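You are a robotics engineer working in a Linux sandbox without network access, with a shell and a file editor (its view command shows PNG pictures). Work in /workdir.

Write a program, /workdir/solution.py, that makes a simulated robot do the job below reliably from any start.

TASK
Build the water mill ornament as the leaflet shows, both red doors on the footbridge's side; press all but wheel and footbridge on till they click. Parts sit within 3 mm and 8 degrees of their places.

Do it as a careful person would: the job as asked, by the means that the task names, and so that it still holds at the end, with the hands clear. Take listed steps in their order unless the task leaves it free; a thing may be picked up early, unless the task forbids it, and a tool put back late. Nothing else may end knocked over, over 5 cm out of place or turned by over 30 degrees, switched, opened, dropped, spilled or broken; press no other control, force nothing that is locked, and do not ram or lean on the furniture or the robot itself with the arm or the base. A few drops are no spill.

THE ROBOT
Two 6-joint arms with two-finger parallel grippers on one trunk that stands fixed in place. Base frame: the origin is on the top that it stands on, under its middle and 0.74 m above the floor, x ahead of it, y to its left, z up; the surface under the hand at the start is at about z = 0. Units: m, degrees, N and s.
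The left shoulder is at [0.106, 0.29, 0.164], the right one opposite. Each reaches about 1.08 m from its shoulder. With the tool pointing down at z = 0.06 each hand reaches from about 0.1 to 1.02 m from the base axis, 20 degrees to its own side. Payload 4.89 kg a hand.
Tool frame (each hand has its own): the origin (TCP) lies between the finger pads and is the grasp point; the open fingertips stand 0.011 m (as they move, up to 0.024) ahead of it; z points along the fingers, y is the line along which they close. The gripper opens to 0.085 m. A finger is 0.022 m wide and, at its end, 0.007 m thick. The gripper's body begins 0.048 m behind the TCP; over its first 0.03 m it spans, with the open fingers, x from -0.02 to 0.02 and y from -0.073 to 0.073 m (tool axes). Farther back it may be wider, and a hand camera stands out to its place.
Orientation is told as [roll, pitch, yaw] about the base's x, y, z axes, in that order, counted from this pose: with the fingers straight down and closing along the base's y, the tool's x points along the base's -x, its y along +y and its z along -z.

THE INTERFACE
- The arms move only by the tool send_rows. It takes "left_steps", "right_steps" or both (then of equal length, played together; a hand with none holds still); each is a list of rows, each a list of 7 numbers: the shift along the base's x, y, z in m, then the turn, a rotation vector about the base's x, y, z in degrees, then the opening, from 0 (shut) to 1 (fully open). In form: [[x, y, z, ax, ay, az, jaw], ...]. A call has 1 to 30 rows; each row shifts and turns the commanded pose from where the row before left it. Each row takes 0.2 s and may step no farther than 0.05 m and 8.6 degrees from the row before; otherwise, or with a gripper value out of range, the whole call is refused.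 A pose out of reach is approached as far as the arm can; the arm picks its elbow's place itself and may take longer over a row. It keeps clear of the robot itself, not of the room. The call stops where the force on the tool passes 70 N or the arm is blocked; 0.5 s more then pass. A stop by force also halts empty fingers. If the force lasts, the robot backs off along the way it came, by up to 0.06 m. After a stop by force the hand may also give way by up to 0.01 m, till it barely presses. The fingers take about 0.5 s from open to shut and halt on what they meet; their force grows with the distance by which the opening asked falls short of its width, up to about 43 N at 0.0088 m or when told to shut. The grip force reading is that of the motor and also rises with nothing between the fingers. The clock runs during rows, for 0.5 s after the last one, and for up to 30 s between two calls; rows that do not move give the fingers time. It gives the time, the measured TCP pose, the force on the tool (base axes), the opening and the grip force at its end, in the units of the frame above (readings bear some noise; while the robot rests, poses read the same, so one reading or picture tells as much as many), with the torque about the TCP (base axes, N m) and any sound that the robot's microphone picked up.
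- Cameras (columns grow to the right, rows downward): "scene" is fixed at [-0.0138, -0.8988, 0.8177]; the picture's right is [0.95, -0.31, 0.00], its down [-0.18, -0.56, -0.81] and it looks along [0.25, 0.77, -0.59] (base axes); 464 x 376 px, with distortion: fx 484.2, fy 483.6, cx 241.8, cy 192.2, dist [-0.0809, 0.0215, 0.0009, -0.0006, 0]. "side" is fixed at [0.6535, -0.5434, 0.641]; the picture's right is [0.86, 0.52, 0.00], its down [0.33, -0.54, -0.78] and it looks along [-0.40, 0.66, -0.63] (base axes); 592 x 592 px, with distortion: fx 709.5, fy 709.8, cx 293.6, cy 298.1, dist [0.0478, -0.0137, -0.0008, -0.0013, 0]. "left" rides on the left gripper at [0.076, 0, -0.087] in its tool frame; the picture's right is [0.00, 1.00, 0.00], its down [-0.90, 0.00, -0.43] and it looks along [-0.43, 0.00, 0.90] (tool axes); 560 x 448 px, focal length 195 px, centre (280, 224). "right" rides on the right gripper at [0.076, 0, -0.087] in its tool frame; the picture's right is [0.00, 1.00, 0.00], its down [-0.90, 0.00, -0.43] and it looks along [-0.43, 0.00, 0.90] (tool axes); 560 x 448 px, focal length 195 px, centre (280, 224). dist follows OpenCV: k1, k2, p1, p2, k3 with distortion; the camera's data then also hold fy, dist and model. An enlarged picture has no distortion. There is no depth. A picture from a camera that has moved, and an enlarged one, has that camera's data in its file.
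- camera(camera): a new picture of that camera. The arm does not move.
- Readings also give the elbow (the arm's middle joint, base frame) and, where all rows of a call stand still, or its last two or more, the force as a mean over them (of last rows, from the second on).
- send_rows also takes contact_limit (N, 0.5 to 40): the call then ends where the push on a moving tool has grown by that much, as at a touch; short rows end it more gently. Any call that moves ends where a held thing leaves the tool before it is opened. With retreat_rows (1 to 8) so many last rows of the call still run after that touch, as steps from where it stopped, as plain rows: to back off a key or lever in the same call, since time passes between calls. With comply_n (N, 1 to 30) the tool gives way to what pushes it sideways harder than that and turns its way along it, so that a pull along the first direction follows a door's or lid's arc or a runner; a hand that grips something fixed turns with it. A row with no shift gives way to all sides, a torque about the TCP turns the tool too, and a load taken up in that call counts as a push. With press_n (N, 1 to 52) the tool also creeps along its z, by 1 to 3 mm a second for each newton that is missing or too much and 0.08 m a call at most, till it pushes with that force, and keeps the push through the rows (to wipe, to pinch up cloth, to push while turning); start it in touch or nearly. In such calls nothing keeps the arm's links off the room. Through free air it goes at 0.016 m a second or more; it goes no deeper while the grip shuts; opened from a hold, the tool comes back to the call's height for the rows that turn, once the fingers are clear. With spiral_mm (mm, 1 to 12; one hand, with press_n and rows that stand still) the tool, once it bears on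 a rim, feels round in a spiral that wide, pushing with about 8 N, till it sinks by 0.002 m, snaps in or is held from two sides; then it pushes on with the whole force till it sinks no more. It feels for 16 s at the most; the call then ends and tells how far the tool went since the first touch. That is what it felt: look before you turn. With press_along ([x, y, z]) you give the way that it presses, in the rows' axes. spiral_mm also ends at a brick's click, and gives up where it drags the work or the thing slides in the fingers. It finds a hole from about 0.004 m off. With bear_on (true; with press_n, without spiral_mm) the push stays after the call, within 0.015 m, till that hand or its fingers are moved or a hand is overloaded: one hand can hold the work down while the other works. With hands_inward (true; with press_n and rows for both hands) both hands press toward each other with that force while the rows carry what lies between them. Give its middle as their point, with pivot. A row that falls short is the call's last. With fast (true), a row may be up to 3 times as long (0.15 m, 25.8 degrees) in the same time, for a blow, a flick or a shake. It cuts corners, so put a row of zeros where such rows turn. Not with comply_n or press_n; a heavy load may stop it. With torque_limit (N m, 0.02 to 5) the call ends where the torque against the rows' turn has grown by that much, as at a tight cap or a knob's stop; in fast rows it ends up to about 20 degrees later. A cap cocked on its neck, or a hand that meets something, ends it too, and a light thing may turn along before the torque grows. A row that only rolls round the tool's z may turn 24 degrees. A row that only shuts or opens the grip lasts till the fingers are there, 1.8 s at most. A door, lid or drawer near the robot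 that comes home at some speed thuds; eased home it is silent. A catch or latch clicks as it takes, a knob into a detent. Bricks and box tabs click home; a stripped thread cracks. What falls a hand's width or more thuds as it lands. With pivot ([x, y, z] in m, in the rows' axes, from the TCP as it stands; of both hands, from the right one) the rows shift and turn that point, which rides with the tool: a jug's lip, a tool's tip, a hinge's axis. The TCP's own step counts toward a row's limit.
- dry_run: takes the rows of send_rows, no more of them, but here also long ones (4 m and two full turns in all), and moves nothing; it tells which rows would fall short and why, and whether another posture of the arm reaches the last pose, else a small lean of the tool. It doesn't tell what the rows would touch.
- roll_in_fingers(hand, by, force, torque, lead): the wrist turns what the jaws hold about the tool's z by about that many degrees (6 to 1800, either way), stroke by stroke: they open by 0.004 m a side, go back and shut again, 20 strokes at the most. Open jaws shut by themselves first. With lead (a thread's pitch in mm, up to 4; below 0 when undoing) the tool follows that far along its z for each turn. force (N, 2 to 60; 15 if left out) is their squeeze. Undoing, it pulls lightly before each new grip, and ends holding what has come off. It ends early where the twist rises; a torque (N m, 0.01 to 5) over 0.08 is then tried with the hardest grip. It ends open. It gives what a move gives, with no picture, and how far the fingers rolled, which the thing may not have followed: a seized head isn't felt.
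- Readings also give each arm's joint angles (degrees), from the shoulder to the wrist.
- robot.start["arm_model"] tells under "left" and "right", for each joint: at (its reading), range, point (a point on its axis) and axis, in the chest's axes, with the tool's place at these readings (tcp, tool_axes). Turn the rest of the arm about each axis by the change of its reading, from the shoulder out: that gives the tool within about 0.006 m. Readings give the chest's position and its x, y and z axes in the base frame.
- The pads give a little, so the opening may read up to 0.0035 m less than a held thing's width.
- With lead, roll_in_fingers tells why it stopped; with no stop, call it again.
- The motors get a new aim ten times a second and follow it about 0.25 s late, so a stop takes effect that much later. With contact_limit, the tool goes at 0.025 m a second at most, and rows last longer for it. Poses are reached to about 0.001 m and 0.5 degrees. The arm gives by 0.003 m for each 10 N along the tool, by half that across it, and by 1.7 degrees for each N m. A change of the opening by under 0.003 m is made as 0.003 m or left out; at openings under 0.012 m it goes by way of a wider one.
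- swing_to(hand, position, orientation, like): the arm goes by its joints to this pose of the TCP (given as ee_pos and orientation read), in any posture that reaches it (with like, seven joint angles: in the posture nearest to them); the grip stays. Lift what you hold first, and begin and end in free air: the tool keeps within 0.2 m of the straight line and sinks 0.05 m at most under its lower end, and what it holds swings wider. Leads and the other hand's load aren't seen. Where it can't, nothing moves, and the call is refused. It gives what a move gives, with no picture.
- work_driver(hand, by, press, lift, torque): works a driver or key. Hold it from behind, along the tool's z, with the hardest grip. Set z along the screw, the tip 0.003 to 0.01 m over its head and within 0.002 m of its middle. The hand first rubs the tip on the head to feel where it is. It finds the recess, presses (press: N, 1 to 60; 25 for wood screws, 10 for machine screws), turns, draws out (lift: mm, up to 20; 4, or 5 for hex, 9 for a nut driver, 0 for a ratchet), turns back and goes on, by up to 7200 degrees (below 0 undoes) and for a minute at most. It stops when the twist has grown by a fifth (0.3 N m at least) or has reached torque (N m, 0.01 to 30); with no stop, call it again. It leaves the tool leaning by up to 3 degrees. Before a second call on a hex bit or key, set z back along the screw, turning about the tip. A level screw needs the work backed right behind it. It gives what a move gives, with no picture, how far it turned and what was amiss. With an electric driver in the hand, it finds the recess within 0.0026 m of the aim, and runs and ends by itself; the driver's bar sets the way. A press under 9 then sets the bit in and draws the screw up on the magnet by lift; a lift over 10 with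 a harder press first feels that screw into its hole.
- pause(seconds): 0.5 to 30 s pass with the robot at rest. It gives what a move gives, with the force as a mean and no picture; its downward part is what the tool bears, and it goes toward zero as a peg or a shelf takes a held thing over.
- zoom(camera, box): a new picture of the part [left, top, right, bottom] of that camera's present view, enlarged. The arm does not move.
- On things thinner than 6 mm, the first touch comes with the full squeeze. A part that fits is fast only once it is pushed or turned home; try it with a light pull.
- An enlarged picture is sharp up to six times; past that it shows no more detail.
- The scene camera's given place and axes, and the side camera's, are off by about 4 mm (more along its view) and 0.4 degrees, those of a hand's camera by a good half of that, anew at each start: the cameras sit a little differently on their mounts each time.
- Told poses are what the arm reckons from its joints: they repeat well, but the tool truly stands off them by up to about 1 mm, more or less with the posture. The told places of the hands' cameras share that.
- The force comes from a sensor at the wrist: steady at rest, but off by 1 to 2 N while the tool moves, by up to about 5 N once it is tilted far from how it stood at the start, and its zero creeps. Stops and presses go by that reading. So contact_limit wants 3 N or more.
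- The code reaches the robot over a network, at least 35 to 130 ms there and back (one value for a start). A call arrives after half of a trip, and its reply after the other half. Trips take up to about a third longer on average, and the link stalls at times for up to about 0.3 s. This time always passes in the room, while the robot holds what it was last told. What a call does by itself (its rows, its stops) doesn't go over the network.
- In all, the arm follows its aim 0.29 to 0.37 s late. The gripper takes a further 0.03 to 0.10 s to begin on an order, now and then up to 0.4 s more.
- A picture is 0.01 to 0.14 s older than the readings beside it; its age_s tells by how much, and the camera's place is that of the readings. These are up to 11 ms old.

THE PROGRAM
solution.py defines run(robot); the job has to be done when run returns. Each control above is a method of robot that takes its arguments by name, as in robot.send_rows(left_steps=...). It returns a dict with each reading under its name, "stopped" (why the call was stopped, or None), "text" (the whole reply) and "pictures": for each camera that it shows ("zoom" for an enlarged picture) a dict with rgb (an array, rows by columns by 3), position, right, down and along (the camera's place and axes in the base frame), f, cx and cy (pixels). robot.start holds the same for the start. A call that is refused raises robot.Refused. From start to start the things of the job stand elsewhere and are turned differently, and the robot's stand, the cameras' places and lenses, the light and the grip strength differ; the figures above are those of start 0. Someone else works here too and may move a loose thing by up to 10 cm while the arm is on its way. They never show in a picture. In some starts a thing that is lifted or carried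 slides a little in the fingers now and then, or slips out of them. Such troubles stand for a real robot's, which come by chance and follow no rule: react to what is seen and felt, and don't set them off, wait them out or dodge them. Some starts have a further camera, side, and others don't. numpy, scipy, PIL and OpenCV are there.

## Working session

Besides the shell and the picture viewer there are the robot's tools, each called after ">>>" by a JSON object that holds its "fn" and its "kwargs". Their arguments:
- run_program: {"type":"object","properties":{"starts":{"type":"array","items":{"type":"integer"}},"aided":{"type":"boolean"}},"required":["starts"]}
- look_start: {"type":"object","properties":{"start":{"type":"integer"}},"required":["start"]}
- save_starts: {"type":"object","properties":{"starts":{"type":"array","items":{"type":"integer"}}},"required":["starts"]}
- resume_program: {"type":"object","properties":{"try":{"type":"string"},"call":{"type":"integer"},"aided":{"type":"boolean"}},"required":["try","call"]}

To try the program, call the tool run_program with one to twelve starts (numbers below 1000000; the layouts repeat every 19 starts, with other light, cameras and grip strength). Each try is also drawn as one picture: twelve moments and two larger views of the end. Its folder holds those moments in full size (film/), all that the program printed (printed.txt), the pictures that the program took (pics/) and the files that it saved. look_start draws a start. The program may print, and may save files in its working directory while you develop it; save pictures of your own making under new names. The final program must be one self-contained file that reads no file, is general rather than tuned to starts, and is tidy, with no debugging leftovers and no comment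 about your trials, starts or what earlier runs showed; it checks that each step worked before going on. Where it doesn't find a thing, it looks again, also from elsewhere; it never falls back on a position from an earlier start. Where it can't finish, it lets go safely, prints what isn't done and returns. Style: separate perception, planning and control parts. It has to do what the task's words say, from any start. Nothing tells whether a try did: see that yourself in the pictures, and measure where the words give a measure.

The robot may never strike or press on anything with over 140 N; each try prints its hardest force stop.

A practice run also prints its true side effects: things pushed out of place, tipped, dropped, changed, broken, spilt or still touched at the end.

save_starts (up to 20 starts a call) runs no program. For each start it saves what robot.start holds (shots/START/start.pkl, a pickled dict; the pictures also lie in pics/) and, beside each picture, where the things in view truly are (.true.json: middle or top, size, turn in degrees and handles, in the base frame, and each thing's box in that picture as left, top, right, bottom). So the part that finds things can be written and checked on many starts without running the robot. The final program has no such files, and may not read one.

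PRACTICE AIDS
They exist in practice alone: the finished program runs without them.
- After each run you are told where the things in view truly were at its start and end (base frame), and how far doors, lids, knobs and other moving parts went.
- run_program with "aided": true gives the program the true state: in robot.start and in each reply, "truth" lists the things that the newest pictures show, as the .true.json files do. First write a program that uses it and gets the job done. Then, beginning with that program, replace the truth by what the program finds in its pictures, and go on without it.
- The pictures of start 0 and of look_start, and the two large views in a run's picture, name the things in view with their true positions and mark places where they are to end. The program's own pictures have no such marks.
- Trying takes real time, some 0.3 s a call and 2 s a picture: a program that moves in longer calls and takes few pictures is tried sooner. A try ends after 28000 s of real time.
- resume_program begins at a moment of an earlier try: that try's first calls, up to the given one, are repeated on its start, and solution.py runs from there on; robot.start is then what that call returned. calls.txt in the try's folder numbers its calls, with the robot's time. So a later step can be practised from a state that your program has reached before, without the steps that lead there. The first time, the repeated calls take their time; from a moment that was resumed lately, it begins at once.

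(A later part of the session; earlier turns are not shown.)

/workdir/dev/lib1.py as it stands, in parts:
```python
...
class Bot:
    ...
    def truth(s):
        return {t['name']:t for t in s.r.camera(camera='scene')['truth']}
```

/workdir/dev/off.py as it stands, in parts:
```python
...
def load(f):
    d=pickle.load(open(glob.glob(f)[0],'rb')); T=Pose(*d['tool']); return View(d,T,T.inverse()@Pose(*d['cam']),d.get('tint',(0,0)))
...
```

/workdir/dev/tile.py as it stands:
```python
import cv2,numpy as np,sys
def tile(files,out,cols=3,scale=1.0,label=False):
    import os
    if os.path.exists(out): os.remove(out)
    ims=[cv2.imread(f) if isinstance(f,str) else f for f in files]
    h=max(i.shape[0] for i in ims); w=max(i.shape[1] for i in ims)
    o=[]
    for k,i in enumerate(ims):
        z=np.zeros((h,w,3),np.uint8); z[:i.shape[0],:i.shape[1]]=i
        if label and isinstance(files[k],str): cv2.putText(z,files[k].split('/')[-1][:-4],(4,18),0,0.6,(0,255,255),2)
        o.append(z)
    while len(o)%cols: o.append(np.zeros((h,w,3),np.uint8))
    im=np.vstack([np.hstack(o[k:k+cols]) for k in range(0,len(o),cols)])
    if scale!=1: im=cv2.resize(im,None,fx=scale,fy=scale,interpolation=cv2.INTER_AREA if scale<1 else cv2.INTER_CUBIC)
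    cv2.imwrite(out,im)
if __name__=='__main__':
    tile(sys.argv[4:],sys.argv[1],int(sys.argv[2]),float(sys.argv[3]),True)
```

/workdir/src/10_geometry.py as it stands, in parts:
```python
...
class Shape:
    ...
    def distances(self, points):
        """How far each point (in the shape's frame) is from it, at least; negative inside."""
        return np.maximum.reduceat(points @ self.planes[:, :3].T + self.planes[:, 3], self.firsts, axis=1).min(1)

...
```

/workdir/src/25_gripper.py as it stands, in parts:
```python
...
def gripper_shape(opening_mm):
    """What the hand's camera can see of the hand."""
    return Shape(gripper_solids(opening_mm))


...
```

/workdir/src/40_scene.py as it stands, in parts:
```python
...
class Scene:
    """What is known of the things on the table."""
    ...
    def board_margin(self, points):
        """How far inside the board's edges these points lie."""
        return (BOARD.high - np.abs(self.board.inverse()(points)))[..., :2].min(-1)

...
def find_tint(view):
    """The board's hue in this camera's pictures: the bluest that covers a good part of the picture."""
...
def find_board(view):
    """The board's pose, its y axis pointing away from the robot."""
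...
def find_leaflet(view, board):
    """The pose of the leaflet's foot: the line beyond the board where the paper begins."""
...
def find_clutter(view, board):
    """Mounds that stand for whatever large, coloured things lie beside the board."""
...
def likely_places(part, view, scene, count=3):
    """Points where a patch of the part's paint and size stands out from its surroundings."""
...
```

```bash
cd /workdir && cat dev/x.py dev/e5.py dev/off.py dev/t1.py dev/e3.py
```

```text
import pickle, time
np.set_printoptions(suppress=True,linewidth=170,precision=4)
SH={'base':ROCK,'stone':storey_shape(40,'grey'),'timber':storey_shape(34,'cream'),'roof':roof_shape(),'wheel':wheel_shape(),'bridge':bridge_shape(),
    'air':air_stone_shape(),'pot':pot_shape(),'green':plant_shape('green'),'red':plant_shape('red'),'rest':REST}
TN={'base':'ornament rock base','stone':'stone mill storey','timber':'timbered mill storey','roof':'mill roof','wheel':'mill wheel','bridge':'footbridge','air':'air stone','pot':'chimney pot','green':'green plastic plant','red':'red plastic plant','rest':'wooden wheel rest'}
def tpose(rig,n,flip=1):
    t=[x for x in rig.readings['truth'] if x['name']==TN[n]]
    if not t: return None
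    t=t[0]; R=turn(EZ,t['yaw'])
    if t['tilt']>45: R=R@turn(EX,flip*t['tilt'])
    mid=SH[n].middle if n!='base' else np.array([-.001,.0026,.029])
    return Pose(np.array(t['centre'])-R@mid,R)
def ps(P): return '[%s] rpy %s'%(' '.join('%.2f'%x for x in P.p*1000),' '.join('%.2f'%x for x in Rotation.from_matrix(P.R).as_euler('xyz',degrees=True)))
def tell(tag,arm,r=None,text=False):
    print(tag,'t=%.1f'%arm.rig.readings['t'],'p',np.round(arm.pose.p*1000,1),'o',arm.reading('orientation'),'F',arm.force,'T',arm.reading('torque'),'op',arm.opening,'g',arm.reading('finger_force'),r and r['stopped'] or '')
    if text: print('   TEXT:',r['text'])
NV=[0]
def keep(view,tag,items=()):
    NV[0]+=1
    pickle.dump(dict(rgb=view.rgb,f=view.f,cx=view.centre[0]+.5,cy=view.centre[1]+.5,cam=(view.camera.p,view.camera.R),tool=(view.tool.p,view.tool.R),opening=getattr(view,'opening',None)),open('v%03d_%s.pkl'%(NV[0],tag),'wb'))
    im=view.rgb[:,:,::-1].copy()
    for shape,pose in items:
        p=Probes(shape,pose,view,0.001)
        if not len(p.index): continue
        o,m=p.nearest(np.zeros(len(p.index)),0.0002)
        for u,mm in zip(p.at,m): cv2.circle(im,tuple(int(round(x*16)) for x in u),12,(0,255,0) if mm>.3 else (255,0,255),-1,cv2.LINE_AA,4)
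    cv2.imwrite('v%03d_%s.jpg'%(NV[0],tag),im)
def over(arm,target,yaw,height,pitch=0,off=0.0):
    R=tool_turn(yaw,pitch); return Pose(np.array(target)+[0,0,height]-R@np.array([0.076-off,0,0])*[1,1,0],R)
def calibrate(rig,arm):
    arm.look(); B=tpose(rig,'base')
    views=[]
    for yaw in (0,90,180,-90):
        try: arm.move(over(arm,B.p,yaw,0.13,off=0.05))
        except Setback as e: print('cal',yaw,e); continue
        views.append(arm.look(B(ROCK.corners),0.005)); 
    B=tpose(rig,'base'); B.p[2]=BOARD_TOP
    m0=arm.mount
    arm.mount,B=fit_mount(ROCK,B,views,arm.mount,freedom((3,3,0.05),(0.05,0.05,2)))
    print('mount',ps(m0),'->',ps(arm.mount)); print('base',ps(B))
    for v in views:
        v.camera=v.tool@arm.mount
        P,s=refine_pose(ROCK,B,[v],freedom((1,1,0.3),(0.1,0.1,0.5))); print('  view',ps(P),'%.2f'%s); keep(v,'cal',[(ROCK,B)])
    return B
def begin(robot):
    rig=Rig(robot); L=Arm(rig,'left'); A=Arm(rig,'right')
    if L.pose.p[2]<0.5:
        r=L.move(Pose([0.42,0.31,0.6],DOWN)); print(heard(r),L.force)
        A.move(Pose([A.pose.p[0],A.pose.p[1],0.33],DOWN),Pose([0.36,-0.05,0.33],DOWN))
    return rig,L,A
def seeit(rig,arm,n,P,yaw,h=0.09,spread=None,tag=None):
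    arm.move(over(arm,P(SH[n].middle),yaw,h,off=0.05))
    v=arm.look(P(SH[n].corners),0.012)
    Q,s=fit_pose(SH[n],P,[v],freedom((1.5,1.5,0.2),(0.3,0.3,1.5)) if spread is None else spread); keep(v,tag or n,[(SH[n],Q)])
    print('see',n,ps(Q),'%.2f'%s); return Q
def inhand(arm,n,G,spread=None):
    P=arm.pose@G; v=arm.look(P(SH[n].corners),0.01)
    v.screens.append((gripper_shape(round(arm.opening-0.002,4)),arm.pose)); Q,s=fit_pose(SH[n],P,[v],freedom((0.5,0.1,0.5),(0.1,0.8,0.1),arm.pose.R) if spread is None else spread); keep(v,'hand_'+n,[(SH[n],Q)])
    G2=arm.pose.inverse()@Q; print('inhand',n,ps(G),'->',ps(G2),'%.2f'%s); return G2
def heard(r): return [l for l in r['text'].split('\n') if not l.startswith(('left_','right_','right joints','left joints','chest','t:','stopped in'))]
def rgrasp(n,theta,flip,up,zc=None,m=1.0):
    """tool pose in part frame; up = unit vector (part frame) toward which the hand leans"""
    r={'air':7,'pot':6.9}.get(n,9.5); th=np.radians(theta)
    a=-(np.sin(th)*up+np.cos(th)*EZ); c=np.cross(EZ,up)*flip
    R=np.c_[np.cross(c,a),c,a]
    uc=-r+m+11*np.cos(th) if theta>20 else 0
    if zc is None: zc=1.5+11*np.sin(th)
    return Pose((uc*up+zc*EZ)*MM-a*fingertip(2*r*MM),R)
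def lying(rig,A,n,P0=None):
    best=[]
    c=(P0 or tpose(rig,n))(SH[n].middle)
    A.move(over(A,c,0,0.09,off=0.05)); v=A.look(np.array([c]),0.05 if n in('red','green') else 0.025)
    for fl in (1,-1):
        P=tpose(rig,n,fl)
        Q,s=fit_pose(SH[n],P,[v],freedom((1.5,1.5,0.2),(0.5,0.5,2))); best.append((s,fl,Q))
    print(n,[(round(s,2),fl) for s,fl,Q in best]); s,fl,Q=max(best,key=lambda x:x[0]); keep(v,n,[(SH[n],Q)]); print('lying',ps(Q),Q.R[:,2])
    return Q
def upof(P): u=P.R.T@EZ; u[2]=0; return unit(u)
def grab(A,n,P,g,w):
    T=P@g; A.set_opening(w)
    A.move(Pose([*A.pose.p[:2],max(A.pose.p[2],0.15)],A.pose.R),Pose([T.p[0],T.p[1],0.15],T.R),T.shifted([0,0,0.02]),settle=2)
    r=A.move(T,step=0.004,contact_limit=5,settle=2); tell('at',A,r); print('  target',T.p*1000)
    r=A.set_opening(0); tell('shut',A,r)
    r=A.shift([0,0,0.06],step=0.015,settle=2); tell('lift',A,r)
    return inhand(A,n,g.inverse())
def put(A,n,G,goal,w,extra=0.002):
    T=goal@G.inverse()
    A.move(Pose([*A.pose.p[:2],max(A.pose.p[2],0.15)],A.pose.R),Pose([T.p[0],T.p[1],0.15],T.R),T.shifted([0,0,0.02]),settle=2)
    G=inhand(A,n,G); T=goal@G.inverse()
    A.move(T.shifted([0,0,0.006]),settle=2)
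    r=A.move(T.shifted([0,0,-extra]),step=0.001,contact_limit=3,settle=1); tell('put',A,r); print('  target',T.p*1000)
    A.set_opening(w); A.shift([0,0,0.08],step=0.015)
def ramp(A,fs,**kw):
    for f in fs:
        r=A.send([np.zeros(6)]*4,press_n=f,press_along=[0,0,-1],**kw); tell('press%d'%f,A,r)
        if heard(r): print('  ',heard(r))
        if 'snap' in r['text']: return True
def insert(A,n,G,B,local,err=(0,0,0)):
    T=B@local@G.inverse()
    A.move(Pose([*A.pose.p[:2],max(A.pose.p[2],0.21)],A.pose.R),Pose([T.p[0],T.p[1],0.21],T.R),T.shifted([0,0,0.03]),settle=2)
    v=A.look(B(ROCK.corners)); v.screens.append((SH[n],A.pose@G)); B2,s=fit_pose(ROCK,B,[v],freedom((1,1,0.5),(0.2,0.2,0.5))); keep(v,'hover',[(ROCK,B2)]); print('base again',ps(B2),s)
    G=inhand(A,n,G); T=(B2@local@G.inverse()).shifted(err)
    r=A.move(T.shifted([0,0,0.012]),settle=3); tell('above',A,r); print('  target',T.p*1000)
    r=A.move(T.shifted([0,0,-0.002]),step=0.001,contact_limit=4); tell('touch',A,r)
    keep(A.look(np.array([B2(local.p)]),0.03),'touch',[(ROCK,B2),(SH[n],A.pose@G)])
    if A.pose.p[2]-T.p[2]>0.003:
        r=A.send([np.zeros(6)]*3,press_n=10,press_along=[0,0,-1],spiral_mm=3); tell('spiral',A,r); print(heard(r))
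    return B2
def gpose(tip,a,c,w):
    a=unit(a); c=np.array(c,float); return Pose(np.array(tip)*MM-a*fingertip(w*MM),np.c_[np.cross(c,a),c,a])
def back(A,d=0.04,up=0.08):
    T=A.pose; T1=T.shifted(-T.R[:,2]*d); A.move(T1,T1.shifted([0,0,up]),step=0.02)
def toppress(A,top,yaw,fs=(10,20,25,30,35,40,45,50),w=0.0):
    T=Pose(top+[0,0,fingertip(w)],tool_turn(yaw)); A.set_opening(w)
    A.move(Pose([*A.pose.p[:2],max(A.pose.p[2],0.2)],A.pose.R),Pose([T.p[0],T.p[1],0.2],T.R),T.shifted([0,0,0.008]),settle=2)
    r=A.move(T.shifted([0,0,-0.003]),step=0.002,contact_limit=4); tell('toptouch',A,r); print('  seat',T.p*1000)
    ramp(A,fs,comply_n=3); A.shift([0,0,0.06])
def pano(rig,arm,pts,tag):
    camera=arm.pose@arm.mount; whole=rig.robot.start["pictures"][arm.hand]; size=np.array([560.,448.])
    local=camera.inverse()(pts); px=local[:,:2]/local[:,2:]*whole['f']+size/2
    low,high=np.clip(px.min(0),0,size),np.clip(px.max(0),0,size)
    half=size/2*np.clip(((high-low)/size).max(),1/6,1); mid=np.clip((low+high)/2,half,size-half)
    T=[[rig.call('zoom',camera=arm.hand,box=[float(x) for x in np.r_[mid+half*[i-1,j-1],mid+half*[i,j]]])['pictures']['zoom'] for i in(0,1)] for j in (0,1)]
    pic=dict(T[0][0]); pic['rgb']=np.vstack([np.hstack([t['rgb'] for t in r]) for r in T])
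    v=View(pic,camera); v.tool=arm.pose; keep(v,tag)
def run(robot):
    rig,L,A=begin(robot)
    A.move(Pose([0.34,0,0.38],DOWN)); keep(A.look(),'wide')
    truth={t['name']:t for t in rig.readings['truth']}
    c=np.array(truth['ornament rock base']['centre'])*0+(truth['blue project board']['centre'] if 'blue project board' in truth else [0.27,0,0])
    pts=np.array([[c[0]+a,c[1]+b,0] for a in(-0.26,0.2) for b in(-0.34,0.34)])
    A.move(Pose([c[0]+0.01,c[1],0.38],DOWN)); pano(rig,A,pts,'pano')
    truth.update({t['name']:t for t in rig.readings['truth']})
    pickle.dump(truth,open('truth.pkl','wb'))
import sys,glob,json,os
src=''.join(open(f).read()+'\n\n' for f in sorted(glob.glob('/workdir/src/[0-8]*.py')))
exec(compile(src,'src','exec'))
np.set_printoptions(suppress=True,linewidth=170,precision=4)
from tile import tile
def draw(view,items,scale=1,color=(255,0,255)):
    im=cv2.resize(view.rgb[:,:,::-1].copy(),None,fx=scale,fy=scale,interpolation=cv2.INTER_CUBIC)
    for shape,pose in items:
        p=Probes(shape,pose,view,0.001)
        if not len(p.index): continue
        o,m=p.nearest(np.zeros(len(p.index)),0.0002)
        for u,mm in zip(p.at,m): cv2.circle(im,tuple(int(round(x*16)) for x in (u+.5)*scale-.5),12,(0,255,0) if mm>.3 else color,-1,cv2.LINE_AA,4)
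    return im
import pickle
def load(f):
    d=pickle.load(open(glob.glob(f)[0],'rb')); T=Pose(*d['tool']); return View(d,T,T.inverse()@Pose(*d['cam']),d.get('tint',(0,0)))
def ps(P): return '[%s] rpy %s'%(' '.join('%.2f'%x for x in P.p*1000),' '.join('%.2f'%x for x in Rotation.from_matrix(P.R).as_euler('xyz',degrees=True)))
def PP(p,rpy): return Pose(np.array(p)*MM,Rotation.from_euler('xyz',rpy,degrees=True).as_matrix())
def unroll(v,P,r,L,name):
    # picture resampled on the plane through the axis that faces the camera, and on the near mantle line
    e=P.inverse()(v.camera.p); u=unit(e*[1,1,0]); w=np.cross(EZ,u)
    z=np.arange(-3,L+3,0.04); s=np.arange(-r-2,r+2,0.04)
    Z,S=np.meshgrid(z,s); H=np.sqrt(np.maximum(r*r-S*S,0))
    pts=P((Z[...,None]*EZ+S[...,None]*w+H[...,None]*u)*MM)
    im=sample(v.rgb,v.pixels(pts))[:,:,::-1].copy(); im=np.clip(im*1.5,0,255).astype(np.uint8)
    for k in range(-2,int(L)+3):
        x=int((k+3)/0.04); cv2.line(im,(x,0),(x,14 if k%5 else 30),(0,255,255),1)
        cv2.line(im,(x,im.shape[0]//2-4),(x,im.shape[0]//2+4),(0,255,255),1)
    for k in (-r,r): y=int((k+r+2)/0.04); cv2.line(im,(0,y),(60,y),(0,255,255),1); cv2.line(im,(im.shape[1]-60,y),(im.shape[1],y),(0,255,255),1)
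    return im
from off import *
import time
TN={'base':'ornament rock base','stone storey':'stone mill storey','timbered storey':'timbered mill storey','roof':'mill roof','wheel':'mill wheel','air stone':'air stone','green plant':'green plastic plant','red plant':'red plastic plant','wheel rest':'wooden wheel rest'}
def survey(d,verbose=True):
    w=load(d+'/v001*.pkl'); w.tint=np.float32(find_tint(w)); b0=find_board(w)
    v=load(d+'/v002*.pkl'); v.tint=w.tint; v.screens=[(gripper_shape(85),v.tool)]; t=pickle.load(open(d+'/truth.pkl','rb'))
    sc=Scene(); sc.board=find_board(v); sc.leaflet=find_leaflet(v,sc.board); w.screens=[(gripper_shape(85),w.tool)]; sc.clutter=find_clutter(w,b0)
    tb=t['blue project board']; tl=t['water mill leaflet']
    out=[d[-2:],'board %.0f/%.0f'%(np.linalg.norm(b0.p[:2]-tb['centre'][:2])*1e3,np.linalg.norm(sc.board.p[:2]-tb['centre'][:2])*1e3),'leaf %s %.0f'%(np.round((sc.leaflet([0,.0965,0])-tl['centre'])[:2]*1e3),heading(sc.leaflet.R[:,0])-tl['yaw'])]
    t0=time.time()
    for p in [BASE,WHEEL_REST]+STEPS:
        P=locate(p,v,sc); tt=t[TN.get(p.name,p.name)]
        if P is None: out.append(p.name[:5]+' NONE'); continue
        sc.poses[p]=P; e=np.linalg.norm(P(p.shape.middle)-tt['centre'])*1e3
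        out.append('%s %.0f/%.0f/%.2f'%(p.name[:3],e,angle_between(P.R[:,2],EZ)-tt['tilt'],refine_pose(p.shape,P,[v],freedom(.3,.3))[1]+.5*agreement(p.shape,P,[v])-.3))
    if verbose: print(' '.join(out),len(sc.clutter),'%.1fs'%(time.time()-t0))
    return sc,v
if __name__=='__main__':
    ims=[]; scs={}
    for d in sorted(glob.glob('/workdir/runs/01[23]_start*')):
        sc,v=survey(d)
        scs[d[-2:]]=({p.name:(P.p,P.R) for p,P in sc.poses.items()},(sc.board.p,sc.board.R),(sc.leaflet.p,sc.leaflet.R),[s.corners for s,_ in sc.clutter])
        v.screens=[]; ims.append(draw(v,sc.bodies()[1:]))
    pickle.dump(scs,open('/workdir/dev/scenes.pkl','wb'))
    for k in range(0,len(ims),4): tile(ims[k:k+4],'/workdir/view/s%d.png'%(k//4),2,0.75)
def stage(rig,A,n,spot,az,top):
    A.set_opening(0.08); A.move(Pose([0.3,-0.05,0.24],DOWN)); A.look()
    P=lying(rig,A,n); up=upof(P); plant=n in('green','red')
    if plant: up=np.array([0,np.sign(up[1]),0.])
    g=rgrasp(n,98 if plant else 90,1,up,zc=9 if plant else 11,m=2.5 if plant else 1)
    G=grab(A,n,P,g,0.032)
    goal=P.turned(turn(EZ,az-heading(P.R[:,2])),P.p); goal.p[:2]=spot
    put(A,n,G,goal,0.028)
    P=seeit(rig,A,n,goal,0)
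    if not plant: up=upof(P)
    gs=[rgrasp(n,45,f,up) for f in (1,-1)]; g=max(gs,key=lambda g:(P@g).R[2,0])
    return grab(A,n,P,g,0.028),up
def run(robot):
    rig,L,A=begin(robot)
    B=calibrate(rig,A)
    G,up=stage(rig,A,'air',[0.325,-0.07],-60,1)
    local=Pose([NOZZLE[0]*MM,NOZZLE[1]*MM,0.018],turn(EZ,80-heading(up)))
    B=insert(A,'air',G,B,local,[0.002,0.001,0])
    ok=ramp(A,(8,12,16,20,25),comply_n=3)
    A.set_opening(0.022); back(A)
    P=seeit(rig,A,'air',B@local,0,spread=freedom(1.5,2)); print('rel',ps(B.inverse()@P))
    if not ok: toppress(A,(B@local)([0,0,0.022]),0)
    G,up=stage(rig,A,'green',[0.34,0.04],-75,1)
    local=Pose([GREEN_PEG[0]*MM,GREEN_PEG[1]*MM,0.018],turn(EZ,90-heading(up)))
    B=insert(A,'green',G,B,local)
    ok=ramp(A,(8,12,16,20,25,30,35),comply_n=3)
    A.set_opening(0.028); back(A)
    P=seeit(rig,A,'green',B@local,0,h=0.13,spread=freedom(1.5,2)); print('rel',ps(B.inverse()@P))
    G,up=stage(rig,A,'red',[0.34,-0.02],-75,1)
    goal=Pose([0.335,-0.03,BOARD_TOP],turn(EZ,90-heading(up))); T=goal@G.inverse()
    A.move(Pose([T.p[0],T.p[1],0.12],T.R),T.shifted([0,0,0.006]),settle=2)
    r=A.move(T.shifted([0,0,-0.004]),step=0.001,contact_limit=3); tell('stand',A,r); print(T.p)
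    A.set_opening(0.028); back(A,0.06)
    P=seeit(rig,A,'red',goal,0,h=0.13)
    local=Pose([RED_PEG[0]*MM,RED_PEG[1]*MM,0.018])
    G=grab(A,'red',P,gpose((0,0,10),-EZ,EY,19),0.034)
    B=insert(A,'red',G,B,local)
    ok=ramp(A,(8,12,16,20,25,30,35),comply_n=3)
    A.set_opening(0.03); back(A)
    P=seeit(rig,A,'red',B@local,0,h=0.13,spread=freedom(1.5,2)); print('rel',ps(B.inverse()@P))
    A.set_opening(0.085); A.move(Pose([0.3,-0.15,0.24],DOWN)); A.look(); P=seeit(rig,A,'bridge',tpose(rig,'bridge'),0)
    G=grab(A,'bridge',P,gpose((0,0,2),-EZ,EY,26),0.04)
    local=Pose([0.033,-0.042,0.018],turn(EZ,180)); B=insert(A,'bridge',G,B,local)
    A.set_opening(0.034); back(A)
    P=seeit(rig,A,'bridge',B@local,0,h=0.13,spread=freedom(1.5,2)); print('rel',ps(B.inverse()@P))
```

View /workdir/start0/pics/000_side.png

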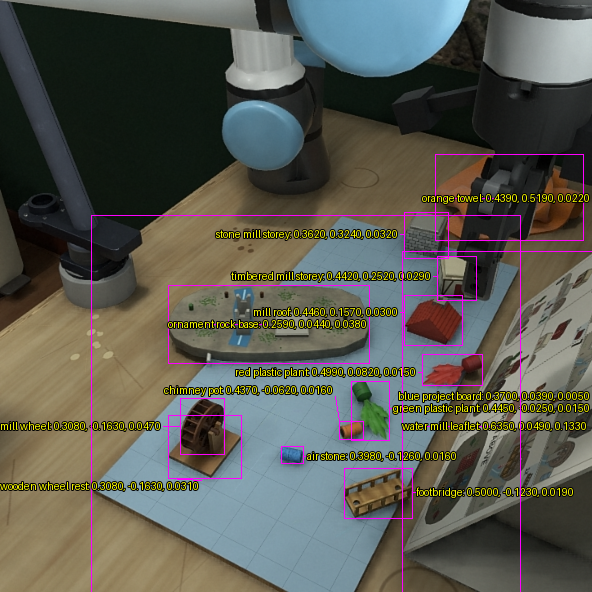

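```bash
cd /workdir/dev && cat > t2.py <<'E'
from t1 import *
for d in sorted(glob.glob('/workdir/runs/01[23]_start*')):
    w=load(d+'/v001*.pkl'); w.tint=np.float32(find_tint(w)); b0=find_board(w)
    v=load(d+'/v002*.pkl'); v.tint=w.tint; v.screens=[(gripper_shape(85),v.tool)]; t=pickle.load(open(d+'/truth.pkl','rb'))
    sc=Scene(); sc.board=find_board(v); sc.leaflet=find_leaflet(v,sc.board); w.screens=[(gripper_shape(85),w.tool)]; sc.clutter=find_clutter(w,b0)
    pts=likely_places(STEPS[5],v,sc,6)
    print(d[-2:],len(sc.clutter),[( round(float(np.linalg.norm(p-t['chimney pot']['centre']))*1e3),[round(float(s.distances(p[None]*[1,1,0])[0])*1e3) for s,_ in sc.clutter], round(float(sc.board_margin(p))*1e3)) for p in pts])
E
OMP_NUM_THREADS=1 python3 t2.py; ls ../runs ../runs/011*
```

```text
25 1 [(1, [248], 135), (318, [3], -38), (230, [419], 69), (261, [446], 64), (318, [7], -30), (251, [435], 58)]
19 1 [(3, [358], 82), (186, [470], 68), (172, [447], 64), (458, [4], -55), (156, [439], 80), (441, [5], -41)]
20 1 [(11, [209], -19), (290, [1], -45), (408, [463], 61), (366, [426], 85), (383, [436], 65), (274, [2], -36)]
22 1 [(2, [115], 23), (181, [1], -42), (437, [443], 85), (141, [2], -30), (472, [473], 69), (473, [470], 57)]
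23 1 [(5, [375], 29), (211, [468], 61), (203, [440], 68), (184, [430], 85), (493, [1], -50), (472, [2], -39)]
24 1 [(4, [278], 2), (313, [468], 54), (290, [436], 67), (379, [2], -38), (275, [430], 84), (351, [1], -28)]
26 1 [(2, [184], 53), (255, [1], -41), (372, [445], 69), (373, [443], 57), (227, [1], -29), (336, [415], 82)]
27 1 [(2, [417], 122), (82, [468], 63), (525, [2], -49), (51, [432], 85), (69, [439], 67), (519, [2], -43)]
28 1 [(1, [249], 23), (288, [431], 84), (333, [2], -33), (302, [437], 64), (317, [458], 71), (306, [2], -24)]
29 1 [(3, [226], 43), (325, [436], 61), (297, [407], 70), (312, [2], -31), (283, [402], 86), (291, [4], -25)]
31 1 [(2, [157], 122), (411, [500], 61), (191, [3], -60), (364, [462], 84), (187, [3], -54), (370, [468], 65)]
33 1 [(10, [303], -30), (299, [421], 61), (287, [395], 66), (424, [2], -27), (461, [2], -95), (305, [411], 56)]
34 1 [(11, [164], -10), (461, [427], 61), (431, [398], 70), (419, [393], 85), (240, [2], -24), (338, [1], -115)]
../runs:
002_start4
003_start4
004_start2
005_start2
006_start2
007_start18
008_start18
009_start18
010_start18
011_start18
012_start25
013_start19
013_start20
013_start22
013_start23
013_start24
013_start26
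013_start27
013_start28
013_start29
013_start31
013_start33
013_start34

../runs/011_start18:
calls.txt
film
film.png
pics
printed.txt
solution.py
v001_cal.jpg
v001_cal.pkl
v002_cal.jpg
v002_cal.pkl
v003_cal.jpg
v003_cal.pkl
v004_cal.jpg
v004_cal.pkl
v005_air.jpg
v005_air.pkl
v006_hand_air.jpg
v006_hand_air.pkl
v007_hand_air.jpg
v007_hand_air.pkl
v008_air.jpg
v008_air.pkl
v009_hand_air.jpg
v009_hand_air.pkl
v010_hover.jpg
v010_hover.pkl
v011_hand_air.jpg
v011_hand_air.pkl
v012_touch.jpg
v012_touch.pkl
v013_air.jpg
v013_air.pkl
v014_green.jpg
v014_green.pkl
v015_hand_green.jpg
v015_hand_green.pkl
v016_hand_green.jpg
v016_hand_green.pkl
v017_green.jpg
v017_green.pkl
v018_hand_green.jpg
v018_hand_green.pkl
v019_hover.jpg
v019_hover.pkl
v020_hand_green.jpg
v020_hand_green.pkl
v021_touch.jpg
v021_touch.pkl
v022_green.jpg
v022_green.pkl
v023_red.jpg
v023_red.pkl
v024_hand_red.jpg
v024_hand_red.pkl
v025_hand_red.jpg
v025_hand_red.pkl
v026_red.jpg
v026_red.pkl
v027_hand_red.jpg
v027_hand_red.pkl
v028_red.jpg
v028_red.pkl
v029_hand_red.jpg
v029_hand_red.pkl
v030_hover.jpg
v030_hover.pkl
v031_hand_red.jpg
v031_hand_red.pkl
v032_touch.jpg
v032_touch.pkl
v033_red.jpg
v033_red.pkl
v034_bridge.jpg
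v034_bridge.pkl
v035_hand_bridge.jpg
v035_hand_bridge.pkl
v036_hover.jpg
v036_hover.pkl
v037_hand_bridge.jpg
v037_hand_bridge.pkl
v038_touch.jpg
v038_touch.pkl
v039_bridge.jpg
v039_bridge.pkl
```

```bash
cd /workdir && ls runs/00[5-9]*/ runs/010*/ | grep -v pkl | tr '\n' ' '; cat dev/tile.py; cat runs/011_start18/printed.txt | cut -c1-220 | head -90
```

```text
runs/005_start2/: calls.txt film film.png gx.json gx.png gxw.json gxw.png gy0.json gy0.png gy14.json gy14.png gy26.json gy26.png gy50.json gy50.png gy85.json gy85.png own0.json own0.png own14.json own14.png own26.json own26.png own50.json own50.png own85.json own85.png pics pole.json pole.png printed.txt solution.py  runs/006_start2/: calls.txt film film.png pics printed.txt solution.py v001_cal.jpg v002_cal.jpg v003_cal.jpg v004_cal.jpg v005_stone.jpg v006_hand_stone.jpg v007_hover.jpg v008_hand_stone.jpg v009_stone.jpg v010_lifted.jpg  runs/007_start18/: calls.txt film film.png pics printed.txt solution.py v001_cal.jpg v002_cal.jpg v003_cal.jpg v004_cal.jpg v005_air.jpg v006_hand_air.jpg v007_hand_air.jpg v008_air.jpg v009_hand_air.jpg  runs/008_start18/: calls.txt film film.png pics printed.txt solution.py v001_cal.jpg v002_cal.jpg v003_cal.jpg v004_cal.jpg v005_air.jpg v006_hand_air.jpg v007_hand_air.jpg v008_air.jpg v009_hand_air.jpg v010_hover.jpg v011_hand_air.jpg v012_touch.jpg v013_air.jpg v014_green.jpg v015_hand_green.jpg v016_hand_green.jpg v017_green.jpg v018_hand_green.jpg v019_hand_green.jpg v020_green.jpg v021_hand_green.jpg v022_hover.jpg v023_hand_green.jpg v024_touch.jpg v025_green.jpg  runs/009_start18/: calls.txt film film.png pics printed.txt solution.py v001_cal.jpg v002_cal.jpg v003_cal.jpg v004_cal.jpg v005_air.jpg v006_hand_air.jpg v007_hand_air.jpg v008_air.jpg v009_hand_air.jpg v010_hover.jpg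 v011_hand_air.jpg v012_touch.jpg v013_air.jpg v014_wheel.jpg v015_hand_wheel.jpg v016_hover.jpg v017_hand_wheel.jpg v018_touch.jpg v019_wheel.jpg v020_stone.jpg v021_hand_stone.jpg v022_hover.jpg v023_hand_stone.jpg v024_touch.jpg v025_stone.jpg v026_timber.jpg v027_hand_timber.jpg v028_hover.jpg v029_hand_timber.jpg v030_touch.jpg v031_timber.jpg v032_roof.jpg v033_hand_roof.jpg v034_hover.jpg v035_hand_roof.jpg v036_touch.jpg v037_roof.jpg  runs/010_start18/: calls.txt film film.png pics printed.txt solution.py import cv2,numpy as np,sys
def tile(files,out,cols=3,scale=1.0,label=False):
    import os
    if os.path.exists(out): os.remove(out)
    ims=[cv2.imread(f) if isinstance(f,str) else f for f in files]
    h=max(i.shape[0] for i in ims); w=max(i.shape[1] for i in ims)
    o=[]
    for k,i in enumerate(ims):
        z=np.zeros((h,w,3),np.uint8); z[:i.shape[0],:i.shape[1]]=i
        if label and isinstance(files[k],str): cv2.putText(z,files[k].split('/')[-1][:-4],(4,18),0,0.6,(0,255,255),2)
        o.append(z)
    while len(o)%cols: o.append(np.zeros((h,w,3),np.uint8))
    im=np.vstack([np.hstack(o[k:k+cols]) for k in range(0,len(o),cols)])
    if scale!=1: im=cv2.resize(im,None,fx=scale,fy=scale,interpolation=cv2.INTER_AREA if scale<1 else cv2.INTER_CUBIC)
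    cv2.imwrite(out,im)
if __name__=='__main__':
    tile(sys.argv[4:],sys.argv[1],int(sys.argv[2]),float(sys.argv[3]),True)
park t=2.5 p [419.5 310.  600.2] o [-0.1, -0.1, 0.1] F [ 0.2 -0.2  0.4] T [0.02, 0.03, 0.01] op 0.0852 g 0.1 
[]
mount [76.40 0.34 -88.90] rpy -25.50 -0.00 90.00 -> [80.69 -0.60 -90.97] rpy -25.78 -0.22 90.06
base [222.08 -2.59 9.00] rpy -0.02 -0.09 -90.02
  view [221.95 -2.48 8.79] rpy -0.11 -0.12 -89.98 0.44
  view [222.05 -2.59 9.21] rpy -0.06 -0.26 -90.02 0.48
  view [222.30 -2.49 9.04] rpy 0.02 -0.19 -89.98 0.47
  view [222.01 -2.87 9.05] rpy -0.15 -0.10 -90.12 0.49
air [(0.4, 1), (0.66, -1)]
lying [323.83 -133.16 15.66] rpy -90.16 0.16 142.03 [-0.6153 -0.7883 -0.0028]
at t=39.2 p [ 317.9 -141.5   34.3] o [0.0, -0.1, 51.8] F [-0.1 -0.5 -0.5] T [0.06, -0.02, 0.0] op 0.0316 g 0.2 
  target [ 317.0323 -141.8749   34.1973]
shut t=40.7 p [ 317.9 -141.5   34.3] o [0.0, -0.1, 51.8] F [-0.2 -0.6 -0.5] T [0.07, -0.03, -0.01] op 0.0136 g 38.1 
lift t=42.6 p [ 317.2 -141.2   93.7] o [0.1, -0.1, 51.8] F [-0.4 -1.1 -1.3] T [0.14, -0.09, -0.02] op 0.0136 g 38.3 
inhand air [-11.00 -0.00 18.56] rpy 90.00 -0.16 90.00 -> [-10.25 -0.03 18.60] rpy 90.42 -0.14 90.13 0.66
inhand air [-10.25 -0.03 18.60] rpy 90.42 -0.14 90.13 -> [-10.35 -0.08 18.78] rpy 90.51 -0.06 90.26 0.60
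put t=50.6 p [330.6 -79.   34.5] o [-0.1, -0.7, 120.1] F [-0.9 -0.5 -0.1] T [0.08, -0.11, 0.03] op 0.0136 g 37.8 stopped in row 8 (right hand): the force on the tool changed by as much as was asked; the commanded pose no
  target [330.2306 -79.1902  34.3228]
see air [324.56 -69.75 15.81] rpy -90.09 0.04 -150.05 0.67
at t=67.2 p [338.  -93.1  35. ] o [0.1, 45.3, -60.0] F [ 0.3 -3.4 -1.8] T [0.37, 0.1, -0.08] op 0.0284 g 0.1 
  target [337.8825 -92.8705  34.9202]
shut t=68.7 p [338.  -93.1  34.9] o [0.1, 45.3, -60.0] F [ 0.4 -3.3 -1.8] T [0.36, 0.11, -0.07] op 0.0136 g 37.2 
lift t=70.6 p [338.  -93.3  94.8] o [0.1, 45.3, -60.0] F [ 1.  -2.7 -2.5] T [0.35, 0.19, -0.01] op 0.0136 g 37.4 
inhand air [5.30 0.00 32.38] rpy 135.00 -0.03 -90.03 -> [6.02 -0.08 31.99] rpy 135.74 -0.25 -90.18 0.58
base again [221.76 -2.46 8.79] rpy 0.05 -0.12 -90.15 0.3640845080440603
inhand air [6.02 -0.08 31.99] rpy 135.74 -0.25 -90.18 -> [6.51 -0.02 31.22] rpy 136.50 -0.19 -90.00 0.60
above t=83.1 p [261.7 -76.4  66.3] o [-0.1, -43.7, 169.7] F [ 1.3 -0.8 -1.6] T [0.01, 0.25, -0.05] op 0.0136 g 37.4 
  target [262.02   -76.4824  54.0975]
touch t=85.0 p [261.7 -76.3  62.4] o [-0.1, -43.7, 169.7] F [ 2.5 -0.6 -0.7] T [-0.03, 0.36, -0.01] op 0.0136 g 38.0 stopped in row 6 (right hand): the force on the tool changed by as much as was asked; the commanded pos
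spiral t=90.2 p [262.6 -77.6  53.8] o [0.0, -44.5, 170.1] F [ 2.  -1.8 -1.2] T [0.18, 0.26, -0.12] op 0.0136 g 37.7 stopped in row 3 (right hand): it sank and bears again, or is held from two sides; the commanded pose is
['the right tool went since the first touch: [0.0008, -0.0012, -0.0081]', 'heard: snap']
press8 t=91.7 p [262.8 -77.6  53.7] o [0.1, -44.7, 170.1] F [-0.3 -2.5  9.7] T [0.16, 0.41, -0.11] op 0.0136 g 38.2 
press12 t=93.2 p [262.9 -77.6  53.6] o [0.2, -44.8, 170.0] F [-1.  -2.6 13.8] T [0.11, 0.5, -0.11] op 0.0136 g 37.3 
press16 t=94.7 p [263.  -77.6  53.5] o [0.2, -45.1, 170.0] F [-1.5 -2.7 17.7] T [0.08, 0.64, -0.05] op 0.0136 g 37.4 
press20 t=96.2 p [263.  -77.6  53.5] o [0.2, -45.0, 170.0] F [ 1.5 -2.4 17.5] T [0.08, 0.66, -0.07] op 0.0136 g 37.8 
press25 t=97.7 p [263.1 -77.6  53.4] o [0.2, -45.2, 170.0] F [ 0.5 -2.8 24.1] T [0.09, 0.8, -0.06] op 0.0136 g 37.7 
see air [244.06 -74.31 27.53] rpy -0.38 0.08 82.56 0.62
rel [71.83 22.51 18.57] rpy -0.32 -0.03 172.71
toptouch t=114.5 p [243.6 -74.2  72.9] o [-0.2, -0.1, -0.2] F [-0.1  0.1  0.4] T [-0.01, -0.04, 0.01] op 0.0 g 28.4 stopped in row 7 (right hand): the force on the tool changed by as much as was asked; the commanded pose
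  seat [243.5356 -74.4292  73.3394]
press10 t=116.1 p [243.8 -74.1  72.8] o [-0.2, -0.1, -0.2] F [-2.  -1.6  8.3] T [-0.04, 0.0, 0.01] op 0.0 g 28.1 
press20 t=117.5 p [243.8 -74.1  72.7] o [0.0, -0.3, -0.2] F [-2.6 -1.1 21.2] T [-0.09, 0.0, 0.02] op 0.0 g 28.0 
press25 t=119.0 p [243.8 -74.1  72.6] o [0.0, -0.3, -0.2] F [-1.1 -1.  20.4] T [0.15, -0.03, 0.0] op 0.0 g 28.0 
press30 t=120.6 p [243.8 -74.   72.6] o [0.1, -0.5, -0.2] F [-0.8 -2.9 29.7] T [0.11, -0.01, 0.01] op 0.0 g 28.4 
press35 t=122.1 p [243.8 -74.   72.5] o [0.1, -0.5, -0.2] F [-1.8 -3.8 34.9] T [0.1, -0.01, 0.0] op 0.0 g 28.4 
press40 t=123.6 p [243.9 -74.   72.5] o [0.2, -0.5, -0.2] F [-3.6 -1.7 39.5] T [0.01, 0.01, 0.01] op 0.0 g 27.9 
press45 t=125.1 p [243.8 -74.   72.5] o [0.3, -0.7, -0.2] F [-2.1 -2.  44.6] T [0.02, -0.04, -0.01] op 0.0 g 27.7 
press50 t=126.5 p [243.9 -74.   72.4] o [0.3, -0.7, -0.2] F [-2.7 -3.1 50. ] T [0.03, 0.0, -0.01] op 0.0 g 27.8 
green [(0.56, 1), (0.1, -1)]
lying [318.68 11.48 19.39] rpy 96.85 0.14 90.89 [ 0.9927  0.0151 -0.1193]
at t=145.3 p [326.2  11.6  33.3] o [-0.1, 1.1, -179.3] F [-1.  -0.9 -0.4] T [0.13, -0.15, 0.0] op 0.0324 g 0.1 
  target [326.1091  11.6324  34.2659]
shut t=146.8 p [326.2  11.6  33.3] o [-0.1, 1.1, -179.3] F [-0.7 -1.  -0.3] T [0.15, -0.13, 0.01] op 0.0184 g 37.3 
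lift t=148.8 p [326.6  11.   93.7] o [-0.1, 1.0, -179.3] F [-0.8 -0.2 -0.7] T [0.01, -0.1, -0.02] op 0.0184 g 38.3 
inhand green [-7.73 0.00 14.72] rpy -82.00 0.00 -90.00 -> [-7.62 0.06 12.90] rpy -80.61 0.01 -89.91 0.48
inhand green [-7.62 0.06 12.90] rpy -80.61 0.01 -89.91 -> [-7.43 -0.01 12.74] rpy -80.92 -0.21 -89.82 0.48
put t=156.8 p [342.1  33.4  34.9] o [-0.2, 2.4, 105.3] F [0.1 0.  0.8] T [-0.01, 0.02, 0.0] op 0.0184 g 37.7 stopped in row 7 (right hand): the force on the tool changed by as much as was asked; the commanded pose now li
  target [341.7917  33.3037  32.4105]
see green [340.84 40.42 19.15] rpy 96.75 0.70 14.64 0.57
at t=173.6 p [348.2  12.   32.3] o [-1.4, 51.5, -76.5] F [ 0.2 -3.4 -1.4] T [0.31, 0.04, 0.0] op 0.028 g 0.1 
  target [348.1514  13.0688  32.4592]
shut t=175.1 p [348.1  12.   32.7] o [-0.6, 51.5, -75.9] F [ 0.4 -3.3  0.1] T [0.39, 0.08, 0.03] op 0.0188 g 38.1 
lift t=177.2 p [347.7  12.8  91.8] o [-0.6, 51.4, -75.9] F [ 0.9 -3.9 -2.2] T [0.43, 0.1, 0.04] op 0.0188 g 37.7 
inhand green [7.07 0.00 30.47] rpy -135.00 0.00 90.00 -> [8.68 0.12 30.70] rpy -135.29 0.14 90.06 0.52
base again [222.33 -2.61 8.99] rpy 0.03 -0.35 -89.72 0.40389373198628004
inhand green [8.68 0.12 30.70] rpy -135.29 0.14 90.06 -> [10.63 -0.03 30.83] rpy -132.57 0.01 89.90 0.44
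above t=190.9 p [239.3  99.3  67.4] o [0.5, -47.2, 179.8] F [ 1.8  0.  -1.4] T [-0.1, 0.28, -0.01] op 0.0184 g 38.0 
  target [239.3143  99.7335  55.0628]
touch t=193.3 p [240.1  99.9  60.2] o [0.5, -47.2, 179.8] F [ 2.  -0.5 -1.9] T [-0.03, 0.28, -0.08] op 0.0184 g 37.6 stopped in row 9 (right hand): the force on the tool changed by as much as was asked; the commanded pos
spiral t=210.9 p [239.8  97.1  56.8] o [-0.1, -48.3, 179.6] F [-0.6  4.8  8.2] T [-0.03, 0.58, -0.07] op 0.0184 g 37.8 
['the right tool went since the first touch: [-0.0004, -0.0029, -0.0014]']
press8 t=212.4 p [239.8  97.1  56.8] o [0.1, -48.2, 179.6] F [ 1.7  1.9 10.2] T [-0.06, 0.56, -0.03] op 0.0184 g 37.8 
press12 t=213.9 p [239.8  97.1  56.8] o [0.1, -48.2, 179.6] F [ 1.9  2.  10.7] T [-0.07, 0.57, -0.02] op 0.0184 g 38.2 
press16 t=215.4 p [239.9  97.1  56.6] o [0.0, -48.5, 179.6] F [ 1.3  1.3 16.6] T [-0.07, 0.68, -0.02] op 0.0184 g 38.1 
press20 t=216.9 p [240.1  97.1  56.5] o [0.1, -48.6, 179.6] F [ 1.2  1.2 19.3] T [-0.09, 0.78, -0.01] op 0.0184 g 37.3 
press25 t=218.4 p [239.9  97.5  55.5] o [0.1, -48.7, 179.5] F [-0.5  0.5 26.5] T [-0.13, 0.8, 0.0] op 0.0184 g 37.7 
   ['heard: snap']
see green [222.79 97.62 25.81] rpy 0.21 0.10 -95.33 0.40
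rel [-100.13 0.97 17.43] rpy 0.15 0.44 -5.61
red [(0.6, 1), (0.09, -1)]
lying [359.85 -147.97 20.59] rpy 98.67 0.59 77.93 [ 0.9664 -0.2083 -0.1507]
at t=247.5 p [ 367.8 -148.9   34.8] o [0.8, -0.7, 167.7] F [-0.8 -0.9 -0.2] T [0.12, -0.12, 0.01] op 0.032 g 0.1 
  target [ 367.606  -149.4725   35.2201]
shut t=249.0 p [ 367.8 -148.9   34.9] o [0.6, -0.3, 167.7] F [-0.3 -0.7  0.8] T [0.11, -0.11, 0.01] op 0.0188 g 37.4 
lift t=250.9 p [ 367.1 -149.    94.8] o [0.6, -0.3, 167.7] F [-0.7  0.1 -0.6] T [-0.03, -0.12, 0.0] op 0.0188 g 37.9 
inhand red [-7.73 0.00 14.72] rpy -82.00 0.00 -90.00 -> [-8.33 0.15 15.27] rpy -82.05 -0.37 -89.91 0.44
inhand red [-8.33 0.15 15.27] rpy -82.05 -0.37 -89.91 -> [-7.79 -0.03 13.95] rpy -81.50 -0.36 -89.86 0.47
put t=258.5 p [342.1 -27.3  36.4] o [0.2, 0.1, 105.0] F [-1.  -0.9  0. ] T [0.1, -0.14, 0.0] op 0.0184 g 37.8 stopped in row 7 (right hand): the force on the tool changed by as much as was asked; the commanded pose now l
  target [342.0804 -27.5447  34.519 ]
see red [339.48 -19.51 20.20] rpy 98.06 0.37 14.49 0.61
```

```bash
cd /workdir && python3 - <<'E'
import pickle
for i in range(19):
    s=pickle.load(open(f'shots/{i}/start.pkl','rb'))
    print(i,s['left_ee_pos'],s['left_orientation'],s['right_ee_pos'],s['right_orientation'],list(s['pictures']))
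print([k for k in s])
E
head -c 1500 runs/011_start18/calls.txt; grep -h "commanded pose" -r runs/00[2-7]*/printed.txt | head -5 | cut -c1-600
```

```text
0 [0.547, 0.449, 0.338] [0.0, -0.1, 0.0] [0.5558, -0.0733, 0.3129] [-0.1, 0.0, 0.0] ['scene', 'right', 'left', 'side']
1 [0.5613, 0.0249, 0.3452] [0.1, -0.1, 0.1] [0.5388, -0.4574, 0.2902] [0.0, 0.0, 0.0] ['scene', 'right', 'left', 'side']
2 [0.5731, 0.4204, 0.2567] [0.0, 0.1, 0.0] [0.5441, -0.1379, 0.3202] [0.3, -0.1, -0.1] ['scene', 'right', 'left', 'side']
3 [0.6302, 0.1712, 0.2795] [0.0, 0.0, -0.1] [0.5754, -0.27, 0.2736] [0.0, 0.0, 0.0] ['scene', 'right', 'left', 'side']
4 [0.4631, 0.3173, 0.3316] [0.0, 0.0, 0.0] [0.5444, -0.1354, 0.2755] [0.0, 0.0, 0.0] ['scene', 'right', 'left', 'side']
5 [0.5751, 0.2545, 0.3052] [0.1, -0.1, 0.1] [0.6144, -0.3037, 0.2765] [0.0, 0.0, 0.0] ['scene', 'right', 'left', 'side']
6 [0.5168, 0.2185, 0.3434] [0.0, 0.0, 0.0] [0.5149, -0.2226, 0.292] [0.0, 0.1, -0.1] ['scene', 'right', 'left', 'side']
7 [0.5466, 0.2701, 0.3192] [0.0, 0.0, 0.0] [0.5665, -0.2065, 0.3373] [0.0, -0.1, 0.0] ['scene', 'right', 'left', 'side']
8 [0.5369, 0.3989, 0.3021] [0.1, -0.1, -0.1] [0.4571, -0.1284, 0.302] [0.0, -0.1, 0.0] ['scene', 'right', 'left', 'side']
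9 [0.5532, 0.0943, 0.2783] [0.0, 0.0, 0.0] [0.5263, -0.274, 0.2829] [0.0, 0.0, 0.0] ['scene', 'right', 'left', 'side']
10 [0.6081, 0.3694, 0.3139] [0.0, 0.0, 0.0] [0.5268, -0.1932, 0.2989] [0.0, 0.0, 0.0] ['scene', 'right', 'left', 'side']
11 [0.441, 0.4314, 0.3521] [0.0, 0.1, 0.0] [0.5594, -0.042, 0.2673] [0.0, 0.0, 0.0] ['scene', 'right', 'left', 'side']
12 [0.5282, 0.4527, 0.3457] [0.0, -0.1, -0.1] [0.468, -0.0806, 0.2916] [0.0, 0.0, 0.0] ['scene', 'right', 'left', 'side']
13 [0.4946, 0.3474, 0.2641] [0.0, -0.1, 0.0] [0.588, -0.1352, 0.2843] [0.0, 0.0, 0.0] ['scene', 'right', 'left', 'side']
14 [0.5385, 0.1574, 0.3036] [0.0, 0.0, 0.0] [0.5183, -0.2147, 0.3182] [0.1, 0.1, 0.0] ['scene', 'right', 'left', 'side']
15 [0.4942, 0.2655, 0.2954] [0.0, 0.0, 0.0] [0.5411, -0.1482, 0.2677] [0.0, 0.0, 0.0] ['scene', 'right', 'left', 'side']
16 [0.4669, 0.0823, 0.3418] [0.0, 0.0, 0.0] [0.5639, -0.3353, 0.251] [0.0, 0.1, 0.0] ['scene', 'right', 'left', 'side']
17 [0.6145, 0.4267, 0.3028] [0.0, 0.0, 0.0] [0.5549, -0.0829, 0.3355] [0.0, 0.0, 0.0] ['scene', 'right', 'left', 'side']
18 [0.5654, 0.2421, 0.3536] [0.0, 0.0, 0.1] [0.5316, -0.1793, 0.3292] [-0.1, 0.0, 0.0] ['scene', 'right', 'left', 'side']
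['stopped', 'text', 't', 'left_ee_pos', 'left_orientation', 'left_contact_force', 'left_torque', 'left_opening', 'left_finger_force', 'left_joint angles', 'left_elbow', 'right_ee_pos', 'right_orientation', 'right_contact_force', 'right_torque', 'right_opening', 'right_finger_force', 'right_joint angles', 'right_elbow', 'chest position', 'chest axes', 'pictures', 'arm_model']
1 2.5 s send_rows
2 4.9 s send_rows
3 5.0 s camera
4 7.2 s send_rows
5 7.2 s zoom
6 10.8 s send_rows
7 10.8 s zoom
8 14.4 s send_rows
9 14.5 s zoom
10 21.2 s send_rows
11 23.5 s send_rows
12 23.6 s zoom
13 25.9 s send_rows
14 29.4 s send_rows
15 29.5 s camera
16 31.4 s send_rows
17 31.6 s zoom
18 33.4 s send_rows
19 36.9 s send_rows
20 39.2 s send_rows
21 40.7 s send_rows
22 42.6 s send_rows
23 42.7 s zoom
24 46.9 s send_rows
25 47.0 s zoom
26 48.4 s send_rows
27 50.6 s send_rows
28 52.1 s send_rows
29 54.3 s send_rows
30 58.6 s send_rows
31 58.6 s zoom
32 60.0 s send_rows
33 64.9 s send_rows
34 67.2 s send_rows
35 68.7 s send_rows
36 70.6 s send_rows
37 70.7 s zoom
38 77.5 s send_rows
39 81.2 s send_rows
40 81.3 s zoom
41 81.5 s zoom
42 83.1 s send_rows
43 85.0 s send_rows
44 85.1 s zoom
45 90.2 s send_rows
46 91.7 s send_rows
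47 93.2 s send_rows
48 94.7 s send_rows
49 96.2 s send_rows
50 97.7 s send_rows
51 99.6 s send_rows
52 101.9 s send_rows
53 108.6 s send_rows
54 108.7 s zoom
55 110.3 s send_rows
56 112.6 s send_rows
57 114.5 s send_rows
58 116.1 s send_rows
59 117.5 s send_rows
60 119.0 s send_rows
61 120.6 s send_rows
62 122.1 s send_rows
63 123.6 s send_rows
64 125.1 s send_rows
65 126.5 s send_rows
66 127.9 s send_rows
67 129.6 s send_rows
68 131.2 s send_rows
69 131.3 s camera
70 133.3 s send_rows
71 133.4 s zoom
72 135.2 s send_rows
73 141.9 s send_rows
74 143.1 s send_rows
75 145.3 s send_rows
76 146.8 s send_rows
77 148.8 s send_rows
78 148.8 s zoom
79 153.3 s touch t=46.9 p [324.5  82.3  64.5] o [0.5, -0.5, 90.3] F [0.  0.5 1.2] T [-0.03, -0.02, 0.0] op 0.05 g 48.6 stopped in row 10 (right hand): the force on the tool changed by as much as was asked; the commanded pose now lies on the row's line, as far along as the tool got
stopped in row 10 (right hand): the force on the tool changed by as much as was asked; the commanded pose now lies on the row's line, as far along as the tool got
down t=83.4 p [256.7  27.7  62.6] o [0.2, 1.0, -55.2] F [ 0.2  0.3 -8.8] T [-0.24, -0.22, 0.0] op 0.0048 g 46.7 stopped in row 9 (right hand): the force on the tool changed by as much as was asked; the commanded pose now lies on the row's line, as far along as the tool got
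put t=48.9 p [319.8 -90.2  34.1] o [0.2, 0.0, 89.8] F [-0.4 -0.6 -0.1] T [0.09, -0.03, 0.0] op 0.0136 g 37.4 stopped in row 10 (right hand): the force on the tool changed by as much as was asked; the commanded pose now lies on the row's line, as far along as the tool got
```

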